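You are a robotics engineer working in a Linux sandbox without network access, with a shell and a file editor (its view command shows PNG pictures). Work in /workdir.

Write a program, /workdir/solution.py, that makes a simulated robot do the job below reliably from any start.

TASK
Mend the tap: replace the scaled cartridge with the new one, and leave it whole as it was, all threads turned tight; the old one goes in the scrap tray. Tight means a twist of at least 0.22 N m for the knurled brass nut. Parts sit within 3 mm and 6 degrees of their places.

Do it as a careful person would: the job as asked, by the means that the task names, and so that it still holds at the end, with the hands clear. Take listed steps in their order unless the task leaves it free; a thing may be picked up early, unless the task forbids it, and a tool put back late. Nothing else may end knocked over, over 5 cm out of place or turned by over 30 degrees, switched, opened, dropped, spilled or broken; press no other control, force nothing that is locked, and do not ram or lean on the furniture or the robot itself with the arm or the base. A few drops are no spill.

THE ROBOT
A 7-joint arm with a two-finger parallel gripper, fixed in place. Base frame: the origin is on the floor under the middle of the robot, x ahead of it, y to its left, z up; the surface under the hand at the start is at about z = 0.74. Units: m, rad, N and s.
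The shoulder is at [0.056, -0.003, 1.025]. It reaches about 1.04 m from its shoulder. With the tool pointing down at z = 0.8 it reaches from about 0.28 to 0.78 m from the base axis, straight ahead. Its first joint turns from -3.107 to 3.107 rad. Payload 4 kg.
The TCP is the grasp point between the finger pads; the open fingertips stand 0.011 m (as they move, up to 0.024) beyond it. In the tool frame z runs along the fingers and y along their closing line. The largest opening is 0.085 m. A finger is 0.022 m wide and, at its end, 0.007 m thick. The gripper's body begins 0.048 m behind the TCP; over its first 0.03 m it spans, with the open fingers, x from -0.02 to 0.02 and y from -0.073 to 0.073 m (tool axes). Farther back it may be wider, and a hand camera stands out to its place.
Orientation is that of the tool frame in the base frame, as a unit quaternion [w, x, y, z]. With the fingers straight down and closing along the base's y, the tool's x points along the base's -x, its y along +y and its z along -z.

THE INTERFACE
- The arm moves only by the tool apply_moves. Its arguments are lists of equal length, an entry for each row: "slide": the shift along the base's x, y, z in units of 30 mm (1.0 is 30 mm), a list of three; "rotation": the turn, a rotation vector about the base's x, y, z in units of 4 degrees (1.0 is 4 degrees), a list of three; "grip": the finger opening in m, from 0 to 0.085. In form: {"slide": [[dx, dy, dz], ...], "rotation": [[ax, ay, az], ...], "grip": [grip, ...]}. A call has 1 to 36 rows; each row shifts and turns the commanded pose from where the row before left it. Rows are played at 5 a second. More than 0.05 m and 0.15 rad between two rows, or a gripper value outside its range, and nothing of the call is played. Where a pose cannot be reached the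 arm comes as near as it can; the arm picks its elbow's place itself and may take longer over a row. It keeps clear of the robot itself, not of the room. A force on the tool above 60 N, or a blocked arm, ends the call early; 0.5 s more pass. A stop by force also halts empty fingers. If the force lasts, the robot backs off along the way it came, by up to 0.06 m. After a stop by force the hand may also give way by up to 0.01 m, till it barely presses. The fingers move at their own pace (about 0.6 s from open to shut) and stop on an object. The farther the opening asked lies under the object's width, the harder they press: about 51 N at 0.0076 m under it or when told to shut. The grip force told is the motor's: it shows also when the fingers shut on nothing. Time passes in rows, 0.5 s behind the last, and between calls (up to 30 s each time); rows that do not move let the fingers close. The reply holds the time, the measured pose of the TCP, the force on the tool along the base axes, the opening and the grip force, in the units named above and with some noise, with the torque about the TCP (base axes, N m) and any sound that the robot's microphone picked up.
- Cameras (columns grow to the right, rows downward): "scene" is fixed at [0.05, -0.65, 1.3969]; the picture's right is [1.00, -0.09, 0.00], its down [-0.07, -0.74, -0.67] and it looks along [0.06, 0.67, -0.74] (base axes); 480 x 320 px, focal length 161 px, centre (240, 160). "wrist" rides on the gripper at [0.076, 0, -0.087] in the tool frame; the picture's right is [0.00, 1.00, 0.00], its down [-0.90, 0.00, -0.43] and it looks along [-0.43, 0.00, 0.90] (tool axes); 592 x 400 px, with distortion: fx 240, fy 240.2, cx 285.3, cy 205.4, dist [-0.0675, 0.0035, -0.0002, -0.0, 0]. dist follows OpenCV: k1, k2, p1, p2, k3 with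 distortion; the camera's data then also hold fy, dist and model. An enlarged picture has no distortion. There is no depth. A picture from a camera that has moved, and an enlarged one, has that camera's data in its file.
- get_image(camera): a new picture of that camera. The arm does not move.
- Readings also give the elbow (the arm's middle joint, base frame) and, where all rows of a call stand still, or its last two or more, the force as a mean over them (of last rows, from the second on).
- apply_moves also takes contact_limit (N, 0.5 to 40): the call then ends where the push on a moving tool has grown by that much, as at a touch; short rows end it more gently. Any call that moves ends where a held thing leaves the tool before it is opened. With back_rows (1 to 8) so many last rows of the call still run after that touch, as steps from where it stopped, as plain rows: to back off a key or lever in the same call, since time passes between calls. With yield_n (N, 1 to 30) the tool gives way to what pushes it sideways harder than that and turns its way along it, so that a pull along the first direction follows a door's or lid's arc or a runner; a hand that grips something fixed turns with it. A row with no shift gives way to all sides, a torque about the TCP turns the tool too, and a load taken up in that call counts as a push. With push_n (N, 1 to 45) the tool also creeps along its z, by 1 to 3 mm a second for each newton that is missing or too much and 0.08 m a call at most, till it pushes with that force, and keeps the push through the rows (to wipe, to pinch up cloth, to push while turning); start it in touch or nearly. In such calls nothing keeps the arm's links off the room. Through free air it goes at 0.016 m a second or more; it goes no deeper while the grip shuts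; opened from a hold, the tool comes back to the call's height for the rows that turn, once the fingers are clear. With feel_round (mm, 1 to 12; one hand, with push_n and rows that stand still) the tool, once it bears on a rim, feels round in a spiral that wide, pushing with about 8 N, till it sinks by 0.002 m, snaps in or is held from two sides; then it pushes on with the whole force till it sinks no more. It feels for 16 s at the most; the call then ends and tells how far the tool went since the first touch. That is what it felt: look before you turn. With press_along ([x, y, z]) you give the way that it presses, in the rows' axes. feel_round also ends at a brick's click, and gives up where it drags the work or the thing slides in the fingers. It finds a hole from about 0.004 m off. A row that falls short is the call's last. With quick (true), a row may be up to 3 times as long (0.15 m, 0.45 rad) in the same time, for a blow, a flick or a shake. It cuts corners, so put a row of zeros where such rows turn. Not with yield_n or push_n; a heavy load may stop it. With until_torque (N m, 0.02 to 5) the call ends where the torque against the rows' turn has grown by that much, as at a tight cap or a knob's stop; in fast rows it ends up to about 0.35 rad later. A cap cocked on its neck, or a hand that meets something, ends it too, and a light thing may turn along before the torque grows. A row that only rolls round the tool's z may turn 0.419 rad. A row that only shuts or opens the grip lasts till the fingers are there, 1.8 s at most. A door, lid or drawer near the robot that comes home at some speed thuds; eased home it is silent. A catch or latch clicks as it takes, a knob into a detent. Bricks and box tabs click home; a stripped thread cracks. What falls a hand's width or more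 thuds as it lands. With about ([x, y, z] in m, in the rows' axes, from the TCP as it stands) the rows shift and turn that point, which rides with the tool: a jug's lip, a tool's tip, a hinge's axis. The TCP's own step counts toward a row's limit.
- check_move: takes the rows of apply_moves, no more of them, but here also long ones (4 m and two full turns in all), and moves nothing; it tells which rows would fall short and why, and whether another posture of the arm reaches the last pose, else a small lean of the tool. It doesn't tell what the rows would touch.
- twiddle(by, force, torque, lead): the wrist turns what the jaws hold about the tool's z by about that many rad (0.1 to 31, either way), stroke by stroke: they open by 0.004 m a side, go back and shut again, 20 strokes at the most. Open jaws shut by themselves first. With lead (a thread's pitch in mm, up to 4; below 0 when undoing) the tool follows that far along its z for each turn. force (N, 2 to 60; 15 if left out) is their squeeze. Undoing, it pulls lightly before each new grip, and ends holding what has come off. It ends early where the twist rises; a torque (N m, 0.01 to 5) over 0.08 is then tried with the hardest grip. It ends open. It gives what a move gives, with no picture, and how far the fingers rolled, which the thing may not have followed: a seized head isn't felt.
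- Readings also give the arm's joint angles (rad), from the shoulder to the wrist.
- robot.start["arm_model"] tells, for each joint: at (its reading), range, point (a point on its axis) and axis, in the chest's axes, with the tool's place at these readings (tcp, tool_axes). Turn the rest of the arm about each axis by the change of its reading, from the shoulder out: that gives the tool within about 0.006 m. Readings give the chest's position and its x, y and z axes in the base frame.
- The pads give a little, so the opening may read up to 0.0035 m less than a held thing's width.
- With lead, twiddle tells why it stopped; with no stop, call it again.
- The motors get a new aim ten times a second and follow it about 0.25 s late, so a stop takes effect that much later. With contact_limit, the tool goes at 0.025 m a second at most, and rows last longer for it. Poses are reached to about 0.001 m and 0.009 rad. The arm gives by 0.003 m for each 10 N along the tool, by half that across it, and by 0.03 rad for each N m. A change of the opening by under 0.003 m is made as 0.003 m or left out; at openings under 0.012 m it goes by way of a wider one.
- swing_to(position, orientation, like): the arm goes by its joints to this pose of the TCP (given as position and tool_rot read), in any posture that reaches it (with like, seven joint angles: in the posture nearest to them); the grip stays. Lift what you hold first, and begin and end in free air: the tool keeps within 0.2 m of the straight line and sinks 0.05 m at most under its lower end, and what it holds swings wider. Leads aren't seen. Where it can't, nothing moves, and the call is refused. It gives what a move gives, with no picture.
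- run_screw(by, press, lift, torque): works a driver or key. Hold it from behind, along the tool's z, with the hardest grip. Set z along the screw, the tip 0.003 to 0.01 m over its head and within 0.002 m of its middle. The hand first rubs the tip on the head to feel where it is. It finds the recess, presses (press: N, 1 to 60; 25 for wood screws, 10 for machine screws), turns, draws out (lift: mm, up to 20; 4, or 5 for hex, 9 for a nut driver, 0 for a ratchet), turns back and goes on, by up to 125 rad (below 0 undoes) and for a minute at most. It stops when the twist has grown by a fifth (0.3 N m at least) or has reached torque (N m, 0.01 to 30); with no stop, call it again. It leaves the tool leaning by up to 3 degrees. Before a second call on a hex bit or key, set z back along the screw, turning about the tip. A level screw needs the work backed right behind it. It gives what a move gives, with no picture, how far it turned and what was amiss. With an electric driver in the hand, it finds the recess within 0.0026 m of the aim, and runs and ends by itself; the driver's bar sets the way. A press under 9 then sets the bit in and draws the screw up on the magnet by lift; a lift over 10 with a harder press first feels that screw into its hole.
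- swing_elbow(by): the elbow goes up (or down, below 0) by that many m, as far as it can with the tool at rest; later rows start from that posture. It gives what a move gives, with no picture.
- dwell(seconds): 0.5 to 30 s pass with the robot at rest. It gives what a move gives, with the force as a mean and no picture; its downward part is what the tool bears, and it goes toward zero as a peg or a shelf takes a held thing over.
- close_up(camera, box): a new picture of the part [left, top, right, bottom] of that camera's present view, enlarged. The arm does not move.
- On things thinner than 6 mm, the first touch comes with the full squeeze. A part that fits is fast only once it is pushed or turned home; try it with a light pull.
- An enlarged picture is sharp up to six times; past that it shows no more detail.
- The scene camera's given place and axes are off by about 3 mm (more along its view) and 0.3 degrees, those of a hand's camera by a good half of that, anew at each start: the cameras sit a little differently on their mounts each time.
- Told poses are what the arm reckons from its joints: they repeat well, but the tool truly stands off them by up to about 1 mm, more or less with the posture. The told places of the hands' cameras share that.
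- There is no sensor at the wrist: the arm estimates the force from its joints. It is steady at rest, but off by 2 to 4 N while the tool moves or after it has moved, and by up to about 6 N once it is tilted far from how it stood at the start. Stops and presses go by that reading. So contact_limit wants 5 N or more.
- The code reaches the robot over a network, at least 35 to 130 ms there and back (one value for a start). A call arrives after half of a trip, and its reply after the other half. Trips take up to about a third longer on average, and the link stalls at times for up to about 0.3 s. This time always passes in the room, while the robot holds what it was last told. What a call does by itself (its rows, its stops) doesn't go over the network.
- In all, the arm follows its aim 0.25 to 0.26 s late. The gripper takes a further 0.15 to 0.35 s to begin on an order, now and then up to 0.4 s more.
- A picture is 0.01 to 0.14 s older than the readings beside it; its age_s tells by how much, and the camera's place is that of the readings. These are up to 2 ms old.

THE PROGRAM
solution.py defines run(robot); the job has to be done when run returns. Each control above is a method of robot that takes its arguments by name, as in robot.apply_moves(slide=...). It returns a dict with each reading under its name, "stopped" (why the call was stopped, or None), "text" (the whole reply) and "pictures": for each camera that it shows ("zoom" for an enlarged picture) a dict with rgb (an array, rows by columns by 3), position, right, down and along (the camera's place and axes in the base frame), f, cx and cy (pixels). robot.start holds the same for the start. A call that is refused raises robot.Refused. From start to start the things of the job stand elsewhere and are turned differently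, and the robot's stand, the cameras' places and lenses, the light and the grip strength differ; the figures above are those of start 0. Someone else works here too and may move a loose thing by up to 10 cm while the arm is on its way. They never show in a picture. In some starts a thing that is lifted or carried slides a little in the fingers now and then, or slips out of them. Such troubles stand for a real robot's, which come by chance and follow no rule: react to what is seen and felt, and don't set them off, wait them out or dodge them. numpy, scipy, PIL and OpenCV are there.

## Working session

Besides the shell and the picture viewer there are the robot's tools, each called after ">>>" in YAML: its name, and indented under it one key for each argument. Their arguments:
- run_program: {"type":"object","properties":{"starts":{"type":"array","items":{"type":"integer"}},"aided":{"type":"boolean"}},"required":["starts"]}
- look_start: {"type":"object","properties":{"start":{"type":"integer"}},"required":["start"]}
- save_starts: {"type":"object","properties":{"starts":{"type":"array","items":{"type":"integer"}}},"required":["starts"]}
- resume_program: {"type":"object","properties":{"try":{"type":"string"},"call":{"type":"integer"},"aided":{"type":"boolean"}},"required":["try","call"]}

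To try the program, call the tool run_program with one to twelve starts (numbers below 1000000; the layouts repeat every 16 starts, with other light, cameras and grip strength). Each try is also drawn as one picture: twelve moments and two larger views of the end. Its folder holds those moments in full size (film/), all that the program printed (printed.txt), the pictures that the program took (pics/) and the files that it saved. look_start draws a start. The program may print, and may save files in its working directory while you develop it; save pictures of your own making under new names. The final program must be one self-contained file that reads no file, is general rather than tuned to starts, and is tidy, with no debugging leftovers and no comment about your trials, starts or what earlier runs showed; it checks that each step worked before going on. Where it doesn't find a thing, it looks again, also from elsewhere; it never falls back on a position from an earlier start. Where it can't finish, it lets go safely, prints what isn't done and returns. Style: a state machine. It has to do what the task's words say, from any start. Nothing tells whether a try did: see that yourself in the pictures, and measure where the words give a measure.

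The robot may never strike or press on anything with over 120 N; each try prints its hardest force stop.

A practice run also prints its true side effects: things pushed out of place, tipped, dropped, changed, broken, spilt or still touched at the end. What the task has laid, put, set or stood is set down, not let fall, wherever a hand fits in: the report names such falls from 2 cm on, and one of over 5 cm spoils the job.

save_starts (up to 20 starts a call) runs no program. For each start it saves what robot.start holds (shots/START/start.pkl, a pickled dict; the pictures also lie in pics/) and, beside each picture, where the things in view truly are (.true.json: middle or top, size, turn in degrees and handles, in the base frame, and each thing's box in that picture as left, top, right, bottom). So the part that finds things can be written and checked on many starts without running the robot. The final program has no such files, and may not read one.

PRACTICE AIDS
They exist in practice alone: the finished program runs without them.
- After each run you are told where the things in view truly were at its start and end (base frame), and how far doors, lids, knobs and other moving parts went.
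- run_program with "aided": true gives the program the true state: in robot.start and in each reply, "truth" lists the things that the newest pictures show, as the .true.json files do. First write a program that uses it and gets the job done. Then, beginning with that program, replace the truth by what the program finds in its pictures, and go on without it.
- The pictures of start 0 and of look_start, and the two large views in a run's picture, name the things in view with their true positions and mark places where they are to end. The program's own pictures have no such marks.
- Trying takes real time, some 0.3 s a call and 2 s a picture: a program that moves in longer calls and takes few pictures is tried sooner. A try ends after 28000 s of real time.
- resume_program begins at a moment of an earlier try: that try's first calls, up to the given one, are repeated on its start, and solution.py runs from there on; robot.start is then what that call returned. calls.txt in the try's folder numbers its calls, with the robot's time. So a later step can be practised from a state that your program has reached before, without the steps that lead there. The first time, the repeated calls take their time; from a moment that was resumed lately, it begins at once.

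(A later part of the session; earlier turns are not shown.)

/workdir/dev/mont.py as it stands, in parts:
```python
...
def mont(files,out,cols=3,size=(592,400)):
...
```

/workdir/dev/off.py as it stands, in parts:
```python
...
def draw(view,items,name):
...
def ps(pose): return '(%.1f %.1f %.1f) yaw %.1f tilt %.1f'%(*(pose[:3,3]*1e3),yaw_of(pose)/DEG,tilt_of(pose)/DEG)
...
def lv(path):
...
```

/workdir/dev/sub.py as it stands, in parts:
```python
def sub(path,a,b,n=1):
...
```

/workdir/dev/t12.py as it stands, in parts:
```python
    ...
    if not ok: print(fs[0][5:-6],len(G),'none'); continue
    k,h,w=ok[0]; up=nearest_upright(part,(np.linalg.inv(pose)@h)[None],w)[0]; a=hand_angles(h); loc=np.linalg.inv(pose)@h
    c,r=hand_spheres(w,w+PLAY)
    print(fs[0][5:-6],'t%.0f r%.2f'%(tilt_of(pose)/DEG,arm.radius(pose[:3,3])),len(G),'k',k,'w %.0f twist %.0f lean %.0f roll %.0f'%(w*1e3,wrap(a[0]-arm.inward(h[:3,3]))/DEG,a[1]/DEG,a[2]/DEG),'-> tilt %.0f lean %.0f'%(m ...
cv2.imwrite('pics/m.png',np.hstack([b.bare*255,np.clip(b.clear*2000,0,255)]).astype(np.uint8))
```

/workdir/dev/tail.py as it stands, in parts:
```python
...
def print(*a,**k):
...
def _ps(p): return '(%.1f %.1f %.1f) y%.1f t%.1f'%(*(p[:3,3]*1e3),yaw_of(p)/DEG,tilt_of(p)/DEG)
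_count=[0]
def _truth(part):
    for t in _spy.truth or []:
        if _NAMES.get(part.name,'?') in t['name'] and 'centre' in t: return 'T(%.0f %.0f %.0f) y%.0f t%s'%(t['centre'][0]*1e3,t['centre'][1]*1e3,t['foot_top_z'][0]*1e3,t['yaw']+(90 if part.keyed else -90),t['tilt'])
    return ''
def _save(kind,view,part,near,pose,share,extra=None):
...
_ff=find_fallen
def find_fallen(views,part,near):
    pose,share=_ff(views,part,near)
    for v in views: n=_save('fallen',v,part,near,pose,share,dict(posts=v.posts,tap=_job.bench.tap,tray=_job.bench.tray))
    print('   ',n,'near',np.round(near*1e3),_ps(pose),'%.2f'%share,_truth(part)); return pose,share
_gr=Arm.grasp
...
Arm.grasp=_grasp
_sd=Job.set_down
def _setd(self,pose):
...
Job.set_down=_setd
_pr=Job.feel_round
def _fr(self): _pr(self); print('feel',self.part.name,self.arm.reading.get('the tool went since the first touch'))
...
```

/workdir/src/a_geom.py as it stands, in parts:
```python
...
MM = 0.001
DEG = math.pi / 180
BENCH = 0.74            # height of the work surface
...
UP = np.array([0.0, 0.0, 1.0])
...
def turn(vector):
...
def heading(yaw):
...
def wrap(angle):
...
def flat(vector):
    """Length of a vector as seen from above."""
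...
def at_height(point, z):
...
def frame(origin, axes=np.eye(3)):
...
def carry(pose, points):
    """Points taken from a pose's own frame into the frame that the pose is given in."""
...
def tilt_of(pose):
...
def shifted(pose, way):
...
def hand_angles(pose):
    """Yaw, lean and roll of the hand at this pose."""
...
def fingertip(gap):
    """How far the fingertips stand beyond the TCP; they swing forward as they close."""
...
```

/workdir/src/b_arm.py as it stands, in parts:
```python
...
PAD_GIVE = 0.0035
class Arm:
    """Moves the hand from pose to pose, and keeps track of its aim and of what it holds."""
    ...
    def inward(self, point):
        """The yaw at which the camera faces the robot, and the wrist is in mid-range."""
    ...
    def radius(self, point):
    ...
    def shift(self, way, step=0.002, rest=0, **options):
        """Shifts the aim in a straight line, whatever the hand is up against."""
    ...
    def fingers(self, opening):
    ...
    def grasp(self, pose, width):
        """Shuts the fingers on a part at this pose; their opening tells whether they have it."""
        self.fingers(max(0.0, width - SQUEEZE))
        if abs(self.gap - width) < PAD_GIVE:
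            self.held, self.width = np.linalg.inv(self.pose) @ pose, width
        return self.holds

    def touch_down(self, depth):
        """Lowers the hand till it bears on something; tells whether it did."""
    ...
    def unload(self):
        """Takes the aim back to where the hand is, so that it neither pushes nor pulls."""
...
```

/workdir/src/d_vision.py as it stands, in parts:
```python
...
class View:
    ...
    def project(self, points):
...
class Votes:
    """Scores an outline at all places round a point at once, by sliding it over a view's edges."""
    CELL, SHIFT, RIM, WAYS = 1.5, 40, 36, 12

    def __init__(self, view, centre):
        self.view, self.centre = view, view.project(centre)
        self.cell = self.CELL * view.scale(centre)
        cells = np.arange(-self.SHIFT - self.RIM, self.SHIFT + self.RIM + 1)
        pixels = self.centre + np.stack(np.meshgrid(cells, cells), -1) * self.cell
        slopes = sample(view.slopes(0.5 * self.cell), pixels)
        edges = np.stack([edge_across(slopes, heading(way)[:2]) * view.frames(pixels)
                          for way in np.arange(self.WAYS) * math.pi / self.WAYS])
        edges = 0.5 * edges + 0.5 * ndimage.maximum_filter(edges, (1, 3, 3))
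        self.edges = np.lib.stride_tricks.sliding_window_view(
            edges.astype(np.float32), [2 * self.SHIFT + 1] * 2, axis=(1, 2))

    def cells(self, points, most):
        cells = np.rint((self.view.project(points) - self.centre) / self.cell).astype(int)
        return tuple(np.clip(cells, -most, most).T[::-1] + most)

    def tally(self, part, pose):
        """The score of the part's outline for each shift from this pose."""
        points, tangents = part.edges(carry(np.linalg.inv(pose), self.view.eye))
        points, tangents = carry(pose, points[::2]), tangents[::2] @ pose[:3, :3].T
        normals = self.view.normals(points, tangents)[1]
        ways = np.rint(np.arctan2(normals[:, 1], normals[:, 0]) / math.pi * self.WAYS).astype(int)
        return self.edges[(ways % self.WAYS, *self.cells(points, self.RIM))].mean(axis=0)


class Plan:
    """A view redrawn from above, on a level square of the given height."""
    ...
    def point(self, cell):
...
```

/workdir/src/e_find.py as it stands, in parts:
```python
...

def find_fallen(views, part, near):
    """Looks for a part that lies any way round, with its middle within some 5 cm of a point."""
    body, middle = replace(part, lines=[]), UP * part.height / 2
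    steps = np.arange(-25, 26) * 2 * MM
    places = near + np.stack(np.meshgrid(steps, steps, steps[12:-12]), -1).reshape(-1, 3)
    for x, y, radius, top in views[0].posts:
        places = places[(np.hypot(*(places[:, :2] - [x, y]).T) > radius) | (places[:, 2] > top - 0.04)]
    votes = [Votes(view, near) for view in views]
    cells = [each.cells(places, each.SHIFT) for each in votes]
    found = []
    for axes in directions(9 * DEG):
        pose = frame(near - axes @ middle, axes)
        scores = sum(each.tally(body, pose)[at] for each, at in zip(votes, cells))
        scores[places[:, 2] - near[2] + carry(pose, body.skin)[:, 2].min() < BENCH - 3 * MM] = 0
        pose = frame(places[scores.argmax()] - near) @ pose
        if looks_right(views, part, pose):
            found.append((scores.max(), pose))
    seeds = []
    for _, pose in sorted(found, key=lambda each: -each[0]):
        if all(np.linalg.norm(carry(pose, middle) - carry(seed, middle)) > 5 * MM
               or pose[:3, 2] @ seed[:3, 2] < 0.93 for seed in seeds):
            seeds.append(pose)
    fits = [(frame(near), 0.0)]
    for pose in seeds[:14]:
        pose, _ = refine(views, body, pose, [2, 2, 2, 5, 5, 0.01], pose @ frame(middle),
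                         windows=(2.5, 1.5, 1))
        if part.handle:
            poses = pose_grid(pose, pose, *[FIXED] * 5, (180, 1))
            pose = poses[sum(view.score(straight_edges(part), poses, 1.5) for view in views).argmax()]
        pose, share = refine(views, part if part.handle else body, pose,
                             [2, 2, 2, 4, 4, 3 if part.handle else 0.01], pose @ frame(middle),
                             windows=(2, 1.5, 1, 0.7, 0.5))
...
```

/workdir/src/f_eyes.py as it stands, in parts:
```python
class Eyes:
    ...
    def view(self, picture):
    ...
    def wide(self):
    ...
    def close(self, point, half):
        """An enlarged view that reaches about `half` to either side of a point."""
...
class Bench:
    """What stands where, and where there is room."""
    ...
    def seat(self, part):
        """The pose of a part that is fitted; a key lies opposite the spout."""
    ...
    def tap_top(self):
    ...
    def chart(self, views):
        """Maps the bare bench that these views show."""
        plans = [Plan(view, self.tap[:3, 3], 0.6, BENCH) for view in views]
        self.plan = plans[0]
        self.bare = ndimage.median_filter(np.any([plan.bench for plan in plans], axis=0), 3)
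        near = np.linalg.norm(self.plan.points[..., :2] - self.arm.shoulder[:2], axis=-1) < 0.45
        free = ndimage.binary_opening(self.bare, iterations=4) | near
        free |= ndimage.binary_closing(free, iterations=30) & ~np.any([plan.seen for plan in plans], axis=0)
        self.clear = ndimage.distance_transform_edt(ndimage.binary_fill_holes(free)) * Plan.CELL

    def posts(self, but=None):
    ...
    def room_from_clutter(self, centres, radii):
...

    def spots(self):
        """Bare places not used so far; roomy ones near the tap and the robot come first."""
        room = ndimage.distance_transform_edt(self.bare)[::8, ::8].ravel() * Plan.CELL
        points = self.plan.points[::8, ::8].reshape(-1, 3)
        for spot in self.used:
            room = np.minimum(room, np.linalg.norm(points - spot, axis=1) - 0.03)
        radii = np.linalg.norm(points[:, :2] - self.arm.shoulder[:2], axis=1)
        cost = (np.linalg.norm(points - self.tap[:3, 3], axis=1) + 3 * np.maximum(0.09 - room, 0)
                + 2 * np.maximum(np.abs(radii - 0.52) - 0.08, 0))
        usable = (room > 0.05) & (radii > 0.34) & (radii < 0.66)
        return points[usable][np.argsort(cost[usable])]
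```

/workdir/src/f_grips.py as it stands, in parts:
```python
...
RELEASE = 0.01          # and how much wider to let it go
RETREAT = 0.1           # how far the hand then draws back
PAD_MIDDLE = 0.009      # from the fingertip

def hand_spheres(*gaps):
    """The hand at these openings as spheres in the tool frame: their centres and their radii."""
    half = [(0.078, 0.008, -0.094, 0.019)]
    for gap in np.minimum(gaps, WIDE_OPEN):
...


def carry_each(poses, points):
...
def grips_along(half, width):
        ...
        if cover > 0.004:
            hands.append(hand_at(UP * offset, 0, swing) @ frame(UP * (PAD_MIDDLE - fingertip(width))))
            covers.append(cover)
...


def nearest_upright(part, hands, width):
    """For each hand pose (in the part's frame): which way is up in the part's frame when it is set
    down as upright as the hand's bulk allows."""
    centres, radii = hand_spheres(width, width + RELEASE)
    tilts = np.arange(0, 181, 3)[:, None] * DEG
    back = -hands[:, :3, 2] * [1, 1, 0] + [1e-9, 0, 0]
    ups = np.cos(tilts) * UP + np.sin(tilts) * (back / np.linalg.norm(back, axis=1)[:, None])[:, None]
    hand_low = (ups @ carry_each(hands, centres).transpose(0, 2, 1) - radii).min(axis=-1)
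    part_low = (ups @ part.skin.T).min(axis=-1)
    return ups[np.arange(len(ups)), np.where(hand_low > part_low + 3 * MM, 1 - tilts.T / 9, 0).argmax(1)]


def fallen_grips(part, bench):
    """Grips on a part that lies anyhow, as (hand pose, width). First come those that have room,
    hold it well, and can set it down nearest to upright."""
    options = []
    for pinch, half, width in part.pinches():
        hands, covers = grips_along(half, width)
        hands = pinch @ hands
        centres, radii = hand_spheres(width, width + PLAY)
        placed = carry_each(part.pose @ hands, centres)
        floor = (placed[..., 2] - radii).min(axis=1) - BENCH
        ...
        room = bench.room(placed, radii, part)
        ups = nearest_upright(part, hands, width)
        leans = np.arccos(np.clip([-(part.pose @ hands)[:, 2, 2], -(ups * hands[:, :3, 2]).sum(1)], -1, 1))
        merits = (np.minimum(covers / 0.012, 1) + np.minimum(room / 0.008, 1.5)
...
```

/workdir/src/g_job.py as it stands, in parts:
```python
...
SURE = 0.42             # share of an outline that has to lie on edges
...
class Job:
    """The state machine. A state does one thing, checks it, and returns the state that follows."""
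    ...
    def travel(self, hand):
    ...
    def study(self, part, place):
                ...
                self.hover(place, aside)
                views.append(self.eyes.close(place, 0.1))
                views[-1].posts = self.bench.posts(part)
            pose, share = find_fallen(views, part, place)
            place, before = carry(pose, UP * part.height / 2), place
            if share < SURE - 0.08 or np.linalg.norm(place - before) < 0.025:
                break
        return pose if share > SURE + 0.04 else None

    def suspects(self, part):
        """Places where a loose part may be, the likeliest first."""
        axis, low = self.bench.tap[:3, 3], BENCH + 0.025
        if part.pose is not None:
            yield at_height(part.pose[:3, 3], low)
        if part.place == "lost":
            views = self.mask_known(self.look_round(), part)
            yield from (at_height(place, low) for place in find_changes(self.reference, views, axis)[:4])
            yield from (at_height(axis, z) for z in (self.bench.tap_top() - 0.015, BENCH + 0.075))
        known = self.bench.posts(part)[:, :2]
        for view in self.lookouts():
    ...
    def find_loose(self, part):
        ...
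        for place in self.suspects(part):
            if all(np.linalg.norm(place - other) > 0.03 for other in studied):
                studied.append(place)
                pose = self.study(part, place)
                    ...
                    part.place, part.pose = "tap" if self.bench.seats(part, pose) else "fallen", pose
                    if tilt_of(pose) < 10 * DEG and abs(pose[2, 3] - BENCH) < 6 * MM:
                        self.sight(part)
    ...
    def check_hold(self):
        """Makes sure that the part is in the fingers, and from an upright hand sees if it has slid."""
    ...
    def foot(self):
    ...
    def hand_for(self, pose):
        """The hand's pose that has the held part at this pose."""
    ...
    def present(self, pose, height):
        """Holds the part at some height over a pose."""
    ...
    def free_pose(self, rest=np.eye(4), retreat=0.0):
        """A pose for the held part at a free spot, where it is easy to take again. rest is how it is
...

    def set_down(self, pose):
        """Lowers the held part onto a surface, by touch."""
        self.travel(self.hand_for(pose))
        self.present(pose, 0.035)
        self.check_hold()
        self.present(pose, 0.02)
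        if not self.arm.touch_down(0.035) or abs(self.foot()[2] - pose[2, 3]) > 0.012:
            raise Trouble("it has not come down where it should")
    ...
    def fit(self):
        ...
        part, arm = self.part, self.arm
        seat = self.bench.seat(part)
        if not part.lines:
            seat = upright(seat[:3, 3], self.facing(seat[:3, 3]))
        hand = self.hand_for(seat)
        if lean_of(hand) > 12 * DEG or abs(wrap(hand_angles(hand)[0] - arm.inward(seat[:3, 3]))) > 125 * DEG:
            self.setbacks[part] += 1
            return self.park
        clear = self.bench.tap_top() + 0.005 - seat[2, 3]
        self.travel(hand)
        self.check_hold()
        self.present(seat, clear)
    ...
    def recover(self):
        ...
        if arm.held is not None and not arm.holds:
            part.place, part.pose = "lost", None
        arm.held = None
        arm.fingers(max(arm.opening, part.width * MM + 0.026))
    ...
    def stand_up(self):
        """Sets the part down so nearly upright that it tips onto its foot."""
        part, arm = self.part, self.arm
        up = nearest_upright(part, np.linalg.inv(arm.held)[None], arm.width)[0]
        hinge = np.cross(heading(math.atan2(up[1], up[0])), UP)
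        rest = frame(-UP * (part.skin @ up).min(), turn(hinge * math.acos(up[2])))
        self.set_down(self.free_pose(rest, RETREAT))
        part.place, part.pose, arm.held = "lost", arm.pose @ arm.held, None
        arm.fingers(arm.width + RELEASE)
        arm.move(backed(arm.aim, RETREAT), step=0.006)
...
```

```bash
cd /workdir && cat dev/show.py; ls runs/032_start3/*.pkl runs/032_start5/*{grasp,down}*.pkl | tr '\n' ' '; cut -c1-150 runs/032_start2/printed.txt | head -50
```

```text
exec(open('/workdir/dev/off.py').read())
out=[]
for a in sys.argv[1:]:
    run,_,nums=a.partition(':')
    for n in nums.split(','):
        for f in sorted(glob.glob(f'/workdir/runs/{run}*/v{n}*.pkl')):
            v,part,d=lv(f); out.append(draw(v,[(part,d['pose'])],'/workdir/pics/%s_%s.png'%(f.split('/')[-2],f.split('/')[-1][:-4])))
mont(out,'/workdir/pics/m.png',cols=3 if len(out)<10 else 4,size=(592,400) if len(out)<10 else (460,311))
runs/032_start3/v01_fallen_new.pkl runs/032_start3/v02_fallen_new.pkl runs/032_start3/v03_fallen_new.pkl runs/032_start3/v04_stand_new.pkl runs/032_start3/v05_fallen_lever.pkl runs/032_start3/v06_fallen_lever.pkl runs/032_start3/v07_fallen_lever.pkl runs/032_start3/v08_fallen_lever.pkl runs/032_start3/v09_fallen_lever.pkl runs/032_start3/v10_fallen_lever.pkl runs/032_start3/v11_grasp_lever.pkl runs/032_start5/v08_grasp_dome.pkl runs/032_start5/v09_down_dome.pkl runs/032_start5/v16_grasp_dome.pkl runs/032_start5/v17_down_dome.pkl runs/032_start5/v24_grasp_dome.pkl runs/032_start5/v25_down_dome.pkl runs/032_start5/v32_grasp_dome.pkl runs/032_start5/v33_down_dome.pkl runs/032_start5/v40_grasp_dome.pkl runs/032_start5/v41_down_dome.pkl runs/032_start5/v45_grasp_dome.pkl runs/032_start5/v46_down_dome.pkl runs/032_start5/v53_grasp_dome.pkl runs/032_start5/v54_down_dome.pkl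 runs/032_start5/v61_grasp_dome.pkl runs/032_start5/v68_grasp_dome.pkl runs/032_start5/v69_down_dome.pkl runs/032_start5/v76_grasp_dome.pkl runs/032_start5/v77_down_dome.pkl PLAN {('lever', 'bench'): 21, ('limit ring', 'bench'): 10, ('nut', 'tap'): 17}
    v03_fallen_new near [ 562. -564.  765.] (565.4 -566.1 740.2) y-0.0 t0.3 0.74 T(564 -567 740) y223 t0
INJECT ('lever', 'bench') [ 471. -366.  855.]
lever, park: injected slip
    v07_fallen_lever near [ 583. -501.  765.] (553.8 -445.7 781.3) y-65.3 t158.0 0.23 T(570 -471 729) y-240 t172
    v10_fallen_lever near [ 453. -523.  871.] (455.1 -520.6 850.6) y136.8 t8.7 0.39 T(570 -471 729) y-240 t172
    v13_fallen_lever near [ 453. -523.  815.] (461.6 -514.1 817.0) y153.6 t108.1 0.28 T(570 -471 729) y-240 t172
    v16_fallen_lever near [ 404. -408.  765.] (404.0 -407.5 765.0) y0.0 t0.0 0.00 T(570 -471 729) y-240 t172
    v19_fallen_lever near [ 263. -477.  765.] (268.4 -420.3 764.5) y-136.8 t99.3 0.01 T(570 -471 729) y-240 t172
    v22_fallen_lever near [ 902. -466.  765.] (882.4 -470.5 767.1) y163.4 t89.7 0.31 T(570 -471 729) y-240 t172
    v25_fallen_lever near [ -74. -382.  765.] (-33.0 -417.4 779.6) y-125.8 t86.2 0.27 T(570 -471 729) y-240 t172
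    v28_fallen_lever near [ 566. -460.  765.] (553.7 -440.8 765.7) y-58.2 t166.7 0.55 T(570 -471 729) y-240 t172
    grasp True w 47.0 gap 47.6 twist -152 lean -52 roll -13 pinch [ 2.  0. -0.]
    set down (301.1 -419.0 774.8) y44.6 t54.0 r 0.48 twist 45 lean 76 roll -0
    v33_fallen_lever near [ 306. -421.  765.] (299.9 -411.1 743.3) y9.0 t1.2 0.58 T(332 -406 740) y10 t0
dome, lift_off: the part has slipped out of the fingers
    v37_fallen_dome near [ 453. -523.  871.] (449.5 -519.6 834.6) y0.1 t4.3 0.36 T(453 -523 829) y-223 t0
    v40_fallen_dome near [ 453. -523.  815.] (451.6 -523.1 852.6) y135.0 t145.6 0.40 T(453 -523 829) y-223 t0
    v43_fallen_dome near [ 259. -481.  765.] (305.9 -428.9 780.1) y108.0 t97.5 0.25 T(453 -523 829) y-223 t0
    v46_fallen_dome near [ 638. -702.  765.] (609.8 -707.3 764.9) y-144.5 t77.4 0.44 T(453 -523 829) y-223 t0
    v49_fallen_dome near [ 594. -717.  769.] (585.3 -662.7 764.9) y-30.0 t63.7 0.46 T(453 -523 829) y-223 t0
    grasp False w 54.0 gap 45.2 twist 13 lean 32 roll 12 pinch [ 1.  0. 14.]
dome, take_fallen: the fingers have not got it
    v53_fallen_dome near [ 585. -663.  765.] (633.3 -681.3 773.0) y-32.4 t115.3 0.43 T(453 -523 829) y-223 t0
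    v56_fallen_dome near [ 619. -672.  765.] (592.3 -677.5 758.4) y-30.1 t61.3 0.44 T(453 -523 829) y-223 t0
    v59_fallen_dome near [ 661. -567.  765.] (686.7 -596.2 778.1) y-32.4 t111.9 0.41 T(453 -523 829) y-223 t0
    v62_fallen_dome near [  821. -1023.   765.] (752.6 -1005.4 772.5) y-152.9 t101.3 0.36 T(453 -523 829) y-223 t0
    v65_fallen_dome near [ 769. -997.  769.] (737.9 -955.4 791.7) y-142.9 t104.8 0.33 T(453 -523 829) y-223 t0
    v68_fallen_dome near [ 741. -709.  765.] (682.8 -681.1 768.3) y52.5 t89.3 0.43 T(453 -523 829) y-223 t0
    v71_fallen_dome near [ 694. -666.  769.] (688.3 -622.9 779.3) y-65.5 t55.2 0.37 T(453 -523 829) y-223 t0
    v74_fallen_dome near [ 453. -523.  871.] (437.8 -529.1 827.5) y19.0 t23.8 0.40 T(453 -523 829) y-223 t0
    v77_fallen_dome near [ 445. -526.  845.] (452.4 -523.3 836.3) y0.0 t1.6 0.53 T(453 -523 829) y-223 t0
    grasp True w 54.0 gap 54.0 twist -97 lean 1 roll 1 pinch [ 1.  2. 17.]
    set down (381.1 -307.0 740.0) y106.1 t0.0 r 0.44 twist 0 lean -0 roll -1
    v82_fallen_dome near [ 382. -305.  765.] (381.0 -305.9 740.3) y0.0 t0.2 0.64 T(381 -306 740) y-116 t0
INJECT ('limit ring', 'bench') [ 232. -502.  924.]
limit ring, park: injected slip
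    v87_fallen_limit near [ 213. -549.  765.] (207.5 -550.8 740.9) y-18.1 t1.1 0.60 T(207 -551 740) y-22 t180
nut, park: the part has slipped out of the fingers
    v92_fallen_nut near [ 563. -275.  765.] (553.7 -278.9 765.0) y-146.0 t90.1 0.60 T(560 -274 730) y-148 t90
    grasp True w 49.0 gap 48.8 twist 60 lean -20 roll -0 pinch [-1.  1. 14.]
    set down (477.1 -243.0 743.8) y-75.2 t9.0 r 0.48 twist -45 lean 61 roll -0
    v97_fallen_nut near [ 478. -243.  765.] (480.6 -246.0 740.7) y151.6 t0.5 0.79 T(480 -246 740) y-204 t0
    grasp True w 35.0 gap 38.0 twist 1 lean 15 roll -0 pinch [ 1. -0. 19.]
    set down (301.1 -515.0 740.0) y-64.8 t0.0 r 0.57 twist 90 lean 15 roll -0
    v104_fallen_new near [ 301. -516.  765.] (300.8 -515.0 741.9) y-102.8 t0.2 0.70 T(301 -517 740) y-65 t0
INJECT ('nut', 'tap') [ 481. -246.  924.]
nut, fit: injected slip
    v112_fallen_nut near [ 659. -569.  765.] (659.5 -569.2 765.0) y0.0 t0.0 0.00 
    v115_fallen_nut near [  823. -1027.   765.] (798.1 -989.8 761.6) y-135.0 t100.5 0.25 
```

```bash
cd /workdir && python3 - <<'E'
import sys; sys.path.insert(0,'dev')
from sub import sub
s=open('src/f_grips.py').read()
a=s.index('def nearest_upright'); b=s.index('def fallen_grips')
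s=s[:a]+'''def nearest_upright(part, hands, width):
    """How near to upright each hand pose (in the part's frame) can bring the part on the bench.
    Gives which way is up in the part's frame as it touches, and the angle by which the hand can then
    roll it on between the pads, by going lower."""
    centres, radii = hand_spheres(width, width + RELEASE)
    tilts = np.arange(0, 181, 3) * DEG
    back = -hands[:, :3, 2] * [1, 1, 0] + [1e-9, 0, 0]
    back /= np.linalg.norm(back, axis=1, keepdims=True)
    ups = np.cos(tilts)[:, None] * UP + np.sin(tilts)[:, None] * back[:, None]
    pads = (ups * carry_each(hands, pad_middle(width)[None])).sum(axis=-1)
    hang = pads - (ups @ carry_each(hands, centres).transpose(0, 2, 1) - radii).min(axis=-1)
    height = pads - (ups @ part.skin.T).min(axis=-1)
    steady = np.searchsorted(tilts, 0.5 * math.atan2(part.radius, 0.6 * part.height))
    steps = np.arange(len(tilts))
    ends = np.where((steps > steady) & (np.gradient(height, tilts, axis=1) > 4 * MM), steady, steps)
    floor = np.take_along_axis(height, ends, axis=1) - hang
    best = np.arange(len(hands)), np.minimum(floor, 3 * MM).argmax(axis=1)
    return ups[best], (tilts - tilts[ends])[best]


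'''+s[b:]
s=s.replace("        ups = nearest_upright(part, hands, width)\n","        ups, _ = nearest_upright(part, hands, width)\n")
s=s.replace("@ frame(UP * (PAD_MIDDLE - fingertip(width))))","@ frame(-pad_middle(width)))")
s=s.replace('''def hand_spheres''','''def pad_middle(gap):
    return UP * (fingertip(gap) - PAD_MIDDLE)


def hand_spheres''',1)
open('src/f_grips.py','w').write(s)

sub('src/g_job.py','''        """Sets the part down so nearly upright that it tips onto its foot."""
        part, arm = self.part, self.arm
        up = nearest_upright(part, np.linalg.inv(arm.held)[None], arm.width)[0]
        hinge = np.cross(heading(math.atan2(up[1], up[0])), UP)
        rest = frame(-UP * (part.skin @ up).min(), turn(hinge * math.acos(up[2])))
        self.set_down(self.free_pose(rest, RETREAT))
        part.place, part.pose, arm.held = "lost", arm.pose @ arm.held, None
''','''        """Sets the part down on its edge, and rolls it so nearly upright that it tips onto its foot."""
        part, arm = self.part, self.arm
        (up,), (roll,) = nearest_upright(part, np.linalg.inv(arm.held)[None], arm.width)
        hinge = np.cross(heading(math.atan2(up[1], up[0])), UP)
        rest = frame(-UP * (part.skin @ up).min(), turn(hinge * math.acos(up[2])))
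        pose = self.free_pose(rest, RETREAT)
        if roll > 0:
            hand, skin = self.hand_for(pose), carry(pose, part.skin)
            spoke = carry(hand, pad_middle(arm.width)) - skin[skin[:, 2].argmin()]
            self.bring_over(pose)
            arm.touch_down(0.02)
            arm.fingers(arm.gap - 2 * MM)
            end = hand[:3, 3] + turn(pose[:3, :3] @ hinge * -roll) @ spoke - spoke
            arm.shift(end - arm.aim[:3, 3], step=0.001, rest=2)
            arm.unload()
        else:
            self.set_down(pose)
        part.place, part.pose, arm.held = "lost", arm.pose @ arm.held, None
''')
sub('src/g_job.py','''    def set_down(self, pose):
        """Lowers the held part onto a surface, by touch."""
        self.travel(self.hand_for(pose))
        self.present(pose, 0.035)
        self.check_hold()
        self.present(pose, 0.02)
''','''    def bring_over(self, pose):
        self.travel(self.hand_for(pose))
        self.present(pose, 0.035)
        self.check_hold()
        self.present(pose, 0.02)

    def set_down(self, pose):
        """Lowers the held part onto a surface, by touch."""
        self.bring_over(pose)
''')
sub('src/g_job.py','''            pose, share = find_fallen(views, part, place)
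            place, before = carry(pose, UP * part.height / 2), place
            if share < SURE - 0.08 or np.linalg.norm(place - before) < 0.025:
                break
        return pose if share > SURE + 0.04 else None
''','''            seat = self.bench.seat(part)
            hints = [seat, shifted(seat, UP * part.entry * MM)] * (flat(place - seat[:3, 3]) < 0.05)
            pose, share = find_fallen(views, part, place, hints)
            place, before = carry(pose, UP * part.height / 2), place
            if not self.bench.is_open(place):
                return None
            if share > 0.65 or np.linalg.norm(place - before) < 0.025:
                break
        return pose if share > SURE + 0.04 else None
''')
sub('src/g_job.py','''        axis, low = self.bench.tap[:3, 3], BENCH + 0.025
        if part.pose is not None:
            yield at_height(part.pose[:3, 3], low)
''','''        axis, low = self.bench.tap[:3, 3], BENCH + 0.025
        on_tap = at_height(axis, self.bench.tap_top() - 0.015)
        if part.pose is not None:
            yield on_tap if flat(part.pose[:3, 3] - axis) < 0.02 else at_height(part.pose[:3, 3], low)
''')
sub('src/g_job.py','''            yield from (at_height(axis, z) for z in (self.bench.tap_top() - 0.015, BENCH + 0.075))
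''','''            yield from (on_tap, at_height(axis, BENCH + 0.075))
''')
sub('src/g_job.py','''            if all(np.linalg.norm(place - other) > 0.03 for other in studied):
''','''            if self.bench.is_open(place) and all(np.linalg.norm(place - other) > 0.03 for other in studied):
''')
sub('src/g_job.py','if tilt_of(pose) < 10 * DEG and abs(pose[2, 3] - BENCH) < 6 * MM:','if tilt_of(pose) < 15 * DEG and abs(pose[2, 3] - BENCH) < 0.011:')
sub('src/g_job.py','''            part.place, part.pose = "lost", None
''','''            part.place, part.pose = "lost", arm.pose @ arm.held
''')
sub('src/f_eyes.py','''        self.clear = ndimage.distance_transform_edt(ndimage.binary_fill_holes(free)) * Plan.CELL
''','''        free = ndimage.binary_fill_holes(free)
        self.clear = (ndimage.distance_transform_edt(free) - ndimage.distance_transform_edt(~free)) * Plan.CELL
''')
sub('src/f_eyes.py','''    def spots(self):''','''    def is_open(self, point):
        """Whether a point lies on the open bench, or at least at the edge of it."""
        return self.room_from_clutter(point[None], 0) > -0.035

    def spots(self):''')
sub('src/e_find.py','''def find_fallen(views, part, near):
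    """Looks for a part that lies any way round, with its middle within some 5 cm of a point."""
    body, middle = replace(part, lines=[]), UP * part.height / 2
    steps = np.arange(-25, 26) * 2 * MM
    places = near + np.stack(np.meshgrid(steps, steps, steps[12:-12]), -1).reshape(-1, 3)
''','''def find_fallen(views, part, near, hints):
    """Looks for a part that lies any way round, near a point or at one of the poses in hints."""
    body, middle = replace(part, lines=[]), UP * part.height / 2
    spread = 0.075 if part.handle else 0.05
    steps = [np.arange(-most, most + MM, 2 * MM) for most in (spread, spread, 0.026)]
    places = near + np.stack(np.meshgrid(*steps), -1).reshape(-1, 3)
''')
sub('src/e_find.py','''    votes = [Votes(view, near) for view in views]
    cells = [each.cells(places, each.SHIFT) for each in votes]
''','''    votes = [Votes(view, near, spread + 0.01) for view in views]
    cells = [each.cells(places, each.shift) for each in votes]
''')
sub('src/e_find.py','for pose in seeds[:14]:','for pose in hints + seeds[:14]:')
sub('src/d_vision.py','''    CELL, SHIFT, RIM, WAYS = 1.5, 40, 36, 12

    def __init__(self, view, centre):
        self.view, self.centre = view, view.project(centre)
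''','''    CELL, RIM, WAYS = 1.5, 36, 12

    def __init__(self, view, centre, spread):
        self.view, self.centre = view, view.project(centre)
        self.shift = int(spread / MM / self.CELL)
''')
sub('src/d_vision.py','np.arange(-self.SHIFT - self.RIM, self.SHIFT + self.RIM + 1)','np.arange(-self.shift - self.RIM, self.shift + self.RIM + 1)')
sub('src/d_vision.py','[2 * self.SHIFT + 1]','[2 * self.shift + 1]')
sub('src/g_job.py','views.append(self.eyes.close(place, 0.1))','views.append(self.eyes.close(place, 0.08 + 0.55 * part.length))')
sub('src/b_arm.py','if abs(self.gap - width) < PAD_GIVE:','if -PAD_GIVE < self.gap - width < 0.005:')
sub('dev/tail.py','''def find_fallen(views,part,near):
    pose,share=_ff(views,part,near)''','''def find_fallen(views,part,near,hints):
    pose,share=_ff(views,part,near,hints)''')
sub('dev/tail.py','dict(posts=v.posts,','dict(hints=hints,posts=v.posts,')
s=open('dev/tail.py').read()
a=s.index('_sd=Job.set_down'); b=s.index('_pr=Job.feel_round')
s=s[:a]+'''_sd=Job.bring_over
def _setd(self,pose):
    a=hand_angles(self.hand_for(pose))
    (print if self.part.place=='fallen' else note)('    set down #%d'%_spy.n,_ps(pose),'r %.2f twist %.0f lean %.0f roll %.0f'%(self.arm.radius(pose[:3,3]),wrap(a[0]-self.arm.inward(pose[:3,3]))/DEG,a[1]/DEG,a[2]/DEG))
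    _sd(self,pose)
Job.bring_over=_setd
_fi=Arm.fingers
def _fing(self,o):
    if _job.part.place=='lost' and abs(o-self.width-RELEASE)<1e-6:
        _spy.truth=None; _save('down',_job.eyes.wide(),_job.part,_job.part.pose,_job.part.pose,0); print('    release',_truth(_job.part))
    _fi(self,o)
Arm.fingers=_fing
'''+s[b:]
s=s.replace("def _truth(part):","def _truth(part):").replace("    print('   ',n,'near'","    (print if share>0.4 else note)('   ',n,'near'")
open('dev/tail.py','w').write(s)
sub('dev/t12.py',"up=nearest_upright(part,(np.linalg.inv(pose)@h)[None],w)[0];","(up,),(roll,)=nearest_upright(part,(np.linalg.inv(pose)@h)[None],w);")
sub('dev/t12.py',"'-> tilt %.0f lean %.0f'%(math.acos(up[2])/DEG,math.acos(-up@loc[:3,2])/DEG)","'-> tilt %.0f roll %.0f lean %.0f'%(math.acos(up[2])/DEG,roll/DEG,math.acos(min(1,-up@loc[:3,2]))/DEG)")
E
python3 dev/t12.py
cat > dev/t14.py <<'E'
# re-runs find_fallen on saved triples: run:last_index ...
exec(open('/workdir/dev/off.py').read())
import types
for a in sys.argv[1:]:
    run,_,nums=a.partition(':')
    for n in map(int,nums.split(',')):
        L=[lv(glob.glob(f'runs/{run}/v{k:02d}_*.pkl')[0]) for k in (n-2,n-1,n)]
        V=[l[0] for l in L]; part,d=L[-1][1:]
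        for v in V: v.posts=d['extra']['posts']
        b=Bench([],None); b.tap=d['extra']['tap']; seat=b.seat(part)
        hints=[seat, shifted(seat, UP * part.entry * MM)] * (flat(d['near'] - seat[:3, 3]) < 0.05)
        t=time.time(); pose,sh=find_fallen(V,part,d['near'],hints)
        print(run,n,part.name,'was',ps(d['pose']),'%.2f'%d['share'],'now',ps(pose),'%.2f'%sh,'%.1fs'%(time.time()-t))
        mont([draw(v,[(part,pose)],f'/tmp/b{k}.png') for k,v in enumerate(V)],'pics/m.png')
E
python3 dev/t14.py 032_start2:7,10,28,124,154,74,77,37 032_start3:7,10 031_start7:19,22; grep -n "fit nut" -A12 runs/032_start9/trace.txt | head -40
```

```text
023_start2/ t115 r0.51 211 k 191 w 22 twist -88 lean 66 roll 25 -> tilt 54 roll 21 lean 36 pinch [ 0.  6. 11.] room 48 clut -10 floor 4.6 0.7s
030_start0/lever_ t173 r0.48 1905 k 98 w 47 twist -156 lean -29 roll 2 -> tilt 72 roll 0 lean 73 pinch [-0. -0.  5.] room 22 clut 273 floor 3.8 0.9s
030_start0/limit_ t1 r0.61 68 k 0 w 28 twist 40 lean -11 roll -0 -> tilt 6 roll 0 lean 4 pinch [ 0. -0. 12.] room 2 clut 131 floor 17.7 1.5s
030_start0/old_ t83 r0.64 884 k 67 w 35 twist -1 lean 2 roll 0 -> tilt 6 roll 0 lean 79 pinch [ 0. -0. 33.] room 38 clut 72 floor 10.3 1.2s
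030_start2/dome_ t180 r0.69 6490 k 0 w 54 twist -66 lean 70 roll -0 -> tilt 54 roll 0 lean 56 pinch [-0.  0. 16.] room 22 clut 8 floor 7.9 1.7s
030_start2/nut_ t1 r0.48 1012 k 0 w 49 twist -2 lean -1 roll 0 -> tilt 0 roll 0 lean 0 pinch [-0.  0. 13.] room 157 clut 166 floor 3.6 1.1s
030_start3/dome_ t180 r0.44 2188 k 0 w 54 twist 79 lean 70 roll 0 -> tilt 54 roll 0 lean 56 pinch [-0. -0. 16.] room 23 clut 6 floor 7.6 1.7s
030_start3/lever_ t174 r0.52 986 k 0 w 47 twist -78 lean -35 roll 4 -> tilt 81 roll 48 lean 69 pinch [0. 0. 3.] room 11 clut 56 floor 5.3 0.8s
030_start5/dome_ t180 r0.69 3212 k 636 w 54 twist 139 lean -5 roll 0 -> tilt 108 roll 81 lean 67 pinch [-0. -0.  5.] room 9 clut 41 floor 22.5 1.6s
030_start5/nut_ t179 r0.54 2218 k 2 w 49 twist 122 lean -51 roll -0 -> tilt 81 roll 0 lean 49 pinch [-0. -0.  1.] room 116 clut 2 floor 2.7 1.2s
030_start5/old_ t91 r0.65 391 k 11 w 35 twist -0 lean 4 roll -0 -> tilt 18 roll 6 lean 77 pinch [ 0. -0. 30.] room 23 clut 3 floor 7.4 1.1s
030_start8/dome_ t180 r0.49 3616 k 5 w 54 twist -85 lean 70 roll -0 -> tilt 54 roll 0 lean 56 pinch [-0. -0. 16.] room 13 clut 87 floor 7.4 1.7s
030_start8/lever_ t174 r0.55 955 k 0 w 47 twist 154 lean -49 roll -1 -> tilt 57 roll 24 lean 68 pinch [0. 0. 5.] room 13 clut 208 floor 3.2 0.8s
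032_start2 7 lever was (553.8 -445.7 781.3) yaw -65.3 tilt 158.0 0.23 now (553.8 -440.2 765.6) yaw -59.1 tilt 167.1 0.48 8.2s
032_start2 10 lever was (455.1 -520.6 850.6) yaw 136.8 tilt 8.7 0.39 now (450.5 -525.1 866.9) yaw 157.3 tilt 131.3 0.43 7.7s
032_start2 28 lever was (553.7 -440.8 765.7) yaw -58.2 tilt 166.7 0.55 now (553.9 -441.1 765.8) yaw -58.0 tilt 168.7 0.55 8.1s
032_start2 124 nut was (452.9 -530.3 840.9) yaw 56.8 tilt 26.7 0.28 now (452.9 -530.3 840.9) yaw 56.8 tilt 26.7 0.28 7.1s
032_start2 154 nut was (444.2 -523.6 837.1) yaw 0.1 tilt 21.5 0.27 now (444.2 -523.6 837.1) yaw 0.1 tilt 21.5 0.27 7.6s
032_start2 74 dome was (437.8 -529.1 827.5) yaw 19.0 tilt 23.8 0.40 now (451.9 -523.0 830.0) yaw 134.9 tilt 1.9 0.56 6.3s
032_start2 77 dome was (452.4 -523.3 836.3) yaw 0.0 tilt 1.6 0.53 now (452.4 -523.2 829.8) yaw 134.9 tilt 1.2 0.63 6.3s
032_start2 37 dome was (449.5 -519.6 834.6) yaw 0.1 tilt 4.3 0.36 now (453.4 -522.1 829.9) yaw 134.9 tilt 1.2 0.69 6.2s
032_start3 7 lever was (560.9 -439.1 751.2) yaw 106.4 tilt 13.8 0.31 now (551.3 -438.8 751.1) yaw 64.8 tilt 12.9 0.34 8.7s
032_start3 10 lever was (562.7 -351.4 761.5) yaw -47.9 tilt 169.6 0.53 now (562.6 -351.4 761.7) yaw -48.1 tilt 169.9 0.55 7.8s
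031_start7 19 nut was (417.1 -416.6 835.9) yaw 138.4 tilt 0.3 0.62 now (417.1 -416.6 835.9) yaw 138.4 tilt 0.3 0.62 7.6s
031_start7 22 nut was (417.1 -416.5 836.4) yaw 0.0 tilt 0.2 0.72 now (417.1 -416.5 836.4) yaw 0.0 tilt 0.2 0.72 7.2s
68:fit nut #283 643s
69-    v27_held_nut (451.6 -524.3 900.3) y77.8 t0.2 d -0.8 -0.1 -0.2 0.72 T(453 -524 900) y-19 t0
70-     #290 the tool went since the first touch: [-0.0026, 0.0025, -0.0049] Fz 0.7
71-     #290 stopped in row 3: it sank and bears again, or is held from two sides; the commanded pose is now the measured one Fz 0.7
72-feel nut [-0.0026, 0.0025, -0.0049]
73-nut, fit: it does not go on
74-recover nut #290 671s
75-park nut #292 674s
76-    set down (459.0 -227.7 740.0) y101.6 t0.0 r 0.46 twist 0 lean -0 roll 0
77-    v28_held_nut (459.5 -228.1 775.2) y101.5 t4.4 d 0.7 -0.2 0.1 0.77 T(460 -227 772) y5 t5
78-    foot off 0.4
79-locate nut #301 687s
80-    v29_stand_nut (459.0 -228.8 740.3) y0.0 t0.0 0.77 T(460 -228 740) y5 t0
--
83:fit nut #315 706s
84-    v31_held_nut (451.8 -523.5 899.8) y-23.4 t0.3 d -0.1 0.1 0.1 0.69 T(453 -523 900) y-19 t0
85-     #322 the tool went since the first touch: [-0.0005, 0.0005, -0.0061] Fz 2.5
86-     #322 stopped in row 3: it sank and bears again, or is held from two sides; the commanded pose is now the measured one Fz 2.5
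87-feel nut [-0.0005, 0.0005, -0.0061]
88-screw_on nut #324 726s
89-     #330 stopped: the twist at the wrist rose to the torque asked for Fz 0.4
90-press_home nut #330 841s
91-locate limit ring #336 851s
92-    v32_stand_limit (282.9 -388.5 740.1) y0.0 t0.0 0.88 T(284 -388 740) y-231 t0
93-pick limit ring #340 856s
94-    v33_held_limit (282.6 -388.7 760.6) y-0.0 t0.1 d 0.3 0.6 -0.0 0.82 T(284 -389 760) y-231 t0
95-fit limit ring #349 868s
```

```bash
cd /workdir && for f in runs/02[0-2]*/trace.txt runs/03[12]*/trace.txt; do grep -q "^fit nut" $f && echo $f $(grep -A1 "^fit nut" $f | grep held | head -1| cut -c18-) $(grep "^feel" $f | tr '\n' ' '); done; awk '$1>=283 && $1<=292 || $1>=316 && $1<=324' runs/032_start9/log.txt | cut -c1-150;  awk '$1>=192 && $1<=200' runs/031_start12/log.txt | cut -c1-150; grep -h "  tap " runs/032_start9/trace.txt runs/031_start12/trace.txt; grep held runs/032_start9/trace.txt
```

```text
runs/022_start1/trace.txt (558.0 -490.3 855.0) y23.6 t0.3 d -0.1 0.1 0.1 0.69 T(558 -489 854) y-58 t0
runs/022_start12/trace.txt (452.5 -381.6 854.1) y15.3 t0.0 d 0.1 -0.1 -0.1 0.77 T(453 -382 854) y-57 t0
runs/022_start13/trace.txt (416.0 -487.5 900.4) y-25.2 t0.1 d -0.3 0.2 -0.3 0.76 T(417 -487 900) y-42 t0 feel nut [-0.0001, -0.0009, -0.0101] feel dome [-0.0001, 0.0018, -0.0177] feel lever [0.0, 0.0006, -0.0103]
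runs/022_start14/trace.txt (415.4 -487.3 900.4) y-8.6 t0.1 d -0.4 0.1 -0.3 0.73 T(416 -488 900) y-222 t0 feel nut [0.0012, 0.0007, -0.0095] feel lever [-0.0011, -0.0006, -0.0114]
runs/022_start15/trace.txt (380.2 -524.8 898.7) y-29.4 t0.3 d -0.4 -0.2 0.2 0.71 T(382 -524 898) y-56 t0 feel nut [-0.0002, 0.0003, -0.0001]
runs/022_start17/trace.txt (559.1 -487.9 900.2) y23.6 t0.2 d -0.3 0.4 0.4 0.72 T(559 -487 900) y-230 t0 feel new cartridge [0.0006, 0.0026, -0.0064] feel nut [-0.0008, -0.0006, -0.0098]
runs/022_start2/trace.txt (453.1 -522.3 900.0) y-22.7 t0.2 d -0.3 0.6 0.0 0.71 T(452 -522 900) y-49 t0 feel nut [-0.0008, -0.0015, -0.0096] feel dome [0.0015, 0.0006, -0.0179]
runs/022_start23/trace.txt (417.6 -417.3 900.5) y-11.0 t0.3 d -0.5 -0.3 -0.0 0.75 T(417 -417 900) y-53 t0 feel dome [0.001, 0.003, -0.0177]
runs/022_start24/trace.txt (452.1 -523.7 900.1) y-24.2 t0.4 d -0.3 0.0 -0.2 0.69 T(452 -524 899) y-52 t0 feel lever [-0.0003, 0.0006, -0.0002]
runs/022_start6/trace.txt (453.7 -383.1 900.5) y14.9 t0.1 d 0.2 0.1 -0.1 0.73 T(454 -383 900) y-47 t0 feel nut [-0.0012, 0.0013, -0.0063]
runs/022_start7/trace.txt (417.3 -417.2 900.2) y-3.2 t0.1 d 0.2 -0.2 0.4 0.71 T(417 -418 900) y-56 t0 feel dome [-0.0029, -0.0003, -0.0177] feel lever [0.0008, -0.0005, -0.0101]
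runs/031_start1/trace.txt (559.4 -489.1 894.4) y-24.2 t0.2 d 0.2 0.5 5.3 0.69 T(560 -487 893) y-56 t0
runs/031_start12/trace.txt (453.2 -381.1 899.8) y-0.0 t0.2 d -0.2 0.5 -0.1 0.75 T(453 -381 900) y-58 t0 feel nut [-0.0025, -0.0007, -0.0099] feel lever [0.0001, -0.0001, 0.0]
runs/031_start7/trace.txt (418.3 -415.9 898.8) y16.0 t0.1 d -0.4 0.1 0.1 0.75 T(418 -417 898) y-47 t0
runs/032_start2/trace.txt
runs/032_start9/trace.txt (451.6 -524.3 900.3) y77.8 t0.2 d -0.8 -0.1 -0.2 0.72 T(453 -524 900) y-19 t0 feel nut [-0.0026, 0.0025, -0.0049] feel nut [-0.0005, 0.0005, -0.0061]
284 apply_moves  d 0.0 0.0 140.0 p 558.3 -439.9 924.4 F 0.7 0.1 -1.1 M -0.1 -0.13 -0.05 g 48.8 j3 0.42
285 apply_moves  d -105.6 -85.0 0.0 p 453.3 -525.0 923.6 F 1.2 0.9 -0.6 M -0.29 -0.11 0.05 g 48.8 j3 0.17
288 apply_moves  d 0.4 -0.7 -10.0 p 453.3 -525.5 913.5 F -0.4 0.0 0.1 M -0.12 -0.24 0.01 g 48.8 j3 0.17
289 apply_moves {'contact_limit': 6} d 0.0 0.0 -66.7 p 453.4 -525.7 869.6 F -1.2 -0.1 1.9 M -0.04 -0.36 0.04 g 48.8 j3 0.17 stopped in row 25: the for
290 apply_moves {'push_n': 10, 'feel_round': 3, 'press_along': [0, 0, -1]} d 0.0 0.0 0.0 p 450.7 -523.1 864.6 F 0.9 0.1 0.7 M -0.2 -0.09 -0.07 g 48.4 
291 apply_moves  d 0.0 0.0 0.0 p 450.7 -523.1 864.6 F 0.8 0.5 0.7 M -0.22 -0.11 -0.07 g 48.4 j3 0.16
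292 apply_moves  d 0.0 0.0 59.4 p 449.9 -523.4 924.1 F -0.1 1.2 -1.5 M -0.3 -0.36 -0.04 g 48.4 j3 0.17
316 apply_moves  d 0.0 0.0 140.0 p 459.1 -228.1 924.5 F -0.4 0.2 -2.0 M -0.1 -0.14 0.0 g 48.8 j3 0.08
317 apply_moves  d -7.5 -294.7 0.0 p 451.8 -522.7 923.7 F 1.1 1.2 0.2 M -0.12 0.02 -0.04 g 48.8 j3 0.20
320 apply_moves  d 0.1 -0.0 -8.8 p 452.0 -523.1 915.5 F 1.2 0.8 -0.1 M -0.19 -0.03 0.13 g 48.8 j3 0.20
321 apply_moves {'contact_limit': 6} d 0.0 0.0 -66.7 p 451.8 -523.2 870.0 F -0.1 1.1 1.3 M -0.2 -0.17 0.18 g 48.8 j3 0.20 stopped in row 26: the force
322 apply_moves {'push_n': 10, 'feel_round': 3, 'press_along': [0, 0, -1]} d 0.0 0.0 0.0 p 451.2 -522.7 861.2 F 1.3 0.1 2.5 M -0.16 0.0 0.12 g 48.8 j3
323 apply_moves  d 0.0 0.0 0.0 p 451.2 -522.7 861.2 F 1.4 0.1 1.9 M -0.19 -0.01 0.12 g 48.8 j3 0.20
324 apply_moves  d 0.0 0.0 0.0 p 451.1 -522.7 861.1 F 1.0 0.4 1.8 M -0.18 -0.03 0.12 g 74.8 j3 0.20
193 apply_moves  d 0.0 0.0 140.0 p 525.1 -453.0 922.4 F -0.3 0.7 0.4 M -0.15 0.12 0.06 g 48.5 j3 0.33
194 apply_moves  d -71.4 70.2 0.0 p 453.9 -382.0 922.8 F 0.3 0.2 0.1 M -0.13 0.15 0.07 g 48.5 j3 0.38
196 apply_moves  d 0.5 0.2 -10.0 p 455.3 -381.7 912.1 F -0.8 1.0 0.2 M -0.21 0.06 0.42 g 48.5 j3 0.37
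197 apply_moves {'contact_limit': 6} d 0.0 0.0 -66.7 p 455.3 -381.8 869.6 F -0.7 -0.1 0.6 M -0.11 0.09 0.16 g 48.5 j3 0.35 stopped in row 25: the forc
198 apply_moves {'push_n': 10, 'feel_round': 3, 'press_along': [0, 0, -1]} d 0.0 0.0 0.0 p 452.9 -382.6 860.0 F 1.7 -1.1 0.4 M 0.12 0.15 0.11 g 48.5 j
199 apply_moves  d 0.0 0.0 0.0 p 452.9 -382.6 860.0 F 1.1 -1.1 0.1 M 0.11 0.17 0.11 g 48.5 j3 0.34
200 apply_moves  d 0.0 0.0 0.0 p 452.9 -382.6 860.0 F 0.4 -1.1 -0.1 M 0.09 0.17 0.11 g 74.4 j3 0.34
    tap (451.0 -523.7 740.0) y134.9 t0.0 mount [-1.3 -0.6  2.3] [ 0.11 -0.19  0.09]
    tap (451.0 -523.6 740.0) y134.9 t0.0
    tap (452.4 -381.4 740.0) y135.1 t0.0 mount [0.5 0.1 1.7] [-0.04  0.06  0.11]
    tap (452.8 -381.9 740.0) y135.1 t0.0
    v05_held_limit (451.0 -524.5 898.2) y134.9 t0.1 d 0.1 0.5 -0.2 0.77 T(452 -524 898) y-225 t0
    v06_held_limit (283.0 -387.8 774.2) y128.4 t0.4 d 0.0 0.2 -0.1 0.81 T(284 -388 774) y-231 t0
     #114 stopped: it has come off its thread and is still held Fz -1.5
    v07_held_nut (452.5 -521.1 902.4) y135.2 t7.1 d 1.2 0.3 -4.1 0.36 T(454 -523 906) y-231 t3
    v08_held_nut (452.8 -522.8 907.7) y134.8 t3.1 d -0.4 -0.0 -9.4 0.51 T(454 -523 906) y-231 t3
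    v23_held_new (377.2 -371.9 760.6) y175.4 t0.1 d -0.2 0.3 0.1 0.78 T(377 -372 760) y176 t0
    v24_held_new (450.6 -523.3 851.7) y-45.4 t0.4 d -0.9 0.4 -0.1 0.76 T(453 -524 852) y-45 t0
    v26_held_nut (558.7 -438.9 759.7) y-0.0 t0.1 d -0.3 0.7 -0.1 0.74 T(560 -439 759) y-97 t0
    v27_held_nut (451.6 -524.3 900.3) y77.8 t0.2 d -0.8 -0.1 -0.2 0.72 T(453 -524 900) y-19 t0
     #290 stopped in row 3: it sank and bears again, or is held from two sides; the commanded pose is now the measured one Fz 0.7
    v28_held_nut (459.5 -228.1 775.2) y101.5 t4.4 d 0.7 -0.2 0.1 0.77 T(460 -227 772) y5 t5
    v30_held_nut (459.3 -228.8 760.3) y-0.0 t0.1 d 0.6 0.7 -0.0 0.72 T(461 -228 760) y5 t0
    v31_held_nut (451.8 -523.5 899.8) y-23.4 t0.3 d -0.1 0.1 0.1 0.69 T(453 -523 900) y-19 t0
     #322 stopped in row 3: it sank and bears again, or is held from two sides; the commanded pose is now the measured one Fz 2.5
    v33_held_limit (282.6 -388.7 760.6) y-0.0 t0.1 d 0.3 0.6 -0.0 0.82 T(284 -389 760) y-231 t0
    v34_held_limit (450.1 -522.9 898.2) y7.0 t0.1 d -0.0 -0.1 -0.0 0.74 T(451 -522 898) y-224 t0
    v36_held_dome (264.5 -498.5 759.4) y-0.0 t0.1 d 0.1 0.6 -0.0 0.83 T(266 -499 760) y-239 t0
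    v37_held_dome (450.8 -522.7 899.3) y14.2 t0.1 d -0.2 0.2 0.0 0.83 T(453 -523 899) y-225 t0
     #397 stopped in row 3: the held thing left the tool; the commanded pose is now the measured one Fz -0.6
    v39_held_lever (473.8 -374.0 760.5) y138.1 t0.1 d -0.3 0.3 0.1 0.66 T(451 -352 760) y-221 t0
    v40_held_lever (451.6 -525.0 901.0) y134.8 t0.2 d 0.2 0.3 0.0 0.67 T(430 -501 900) y-225 t0
    v56_held_lever (171.6 -422.6 759.8) y47.4 t0.2 d -0.1 0.4 -0.3 0.60 T(195 -399 760) y47 t0
    v57_held_lever (450.8 -521.3 900.9) y134.6 t0.2 d -0.6 0.1 0.1 0.69 T(429 -498 901) y-225 t0
```

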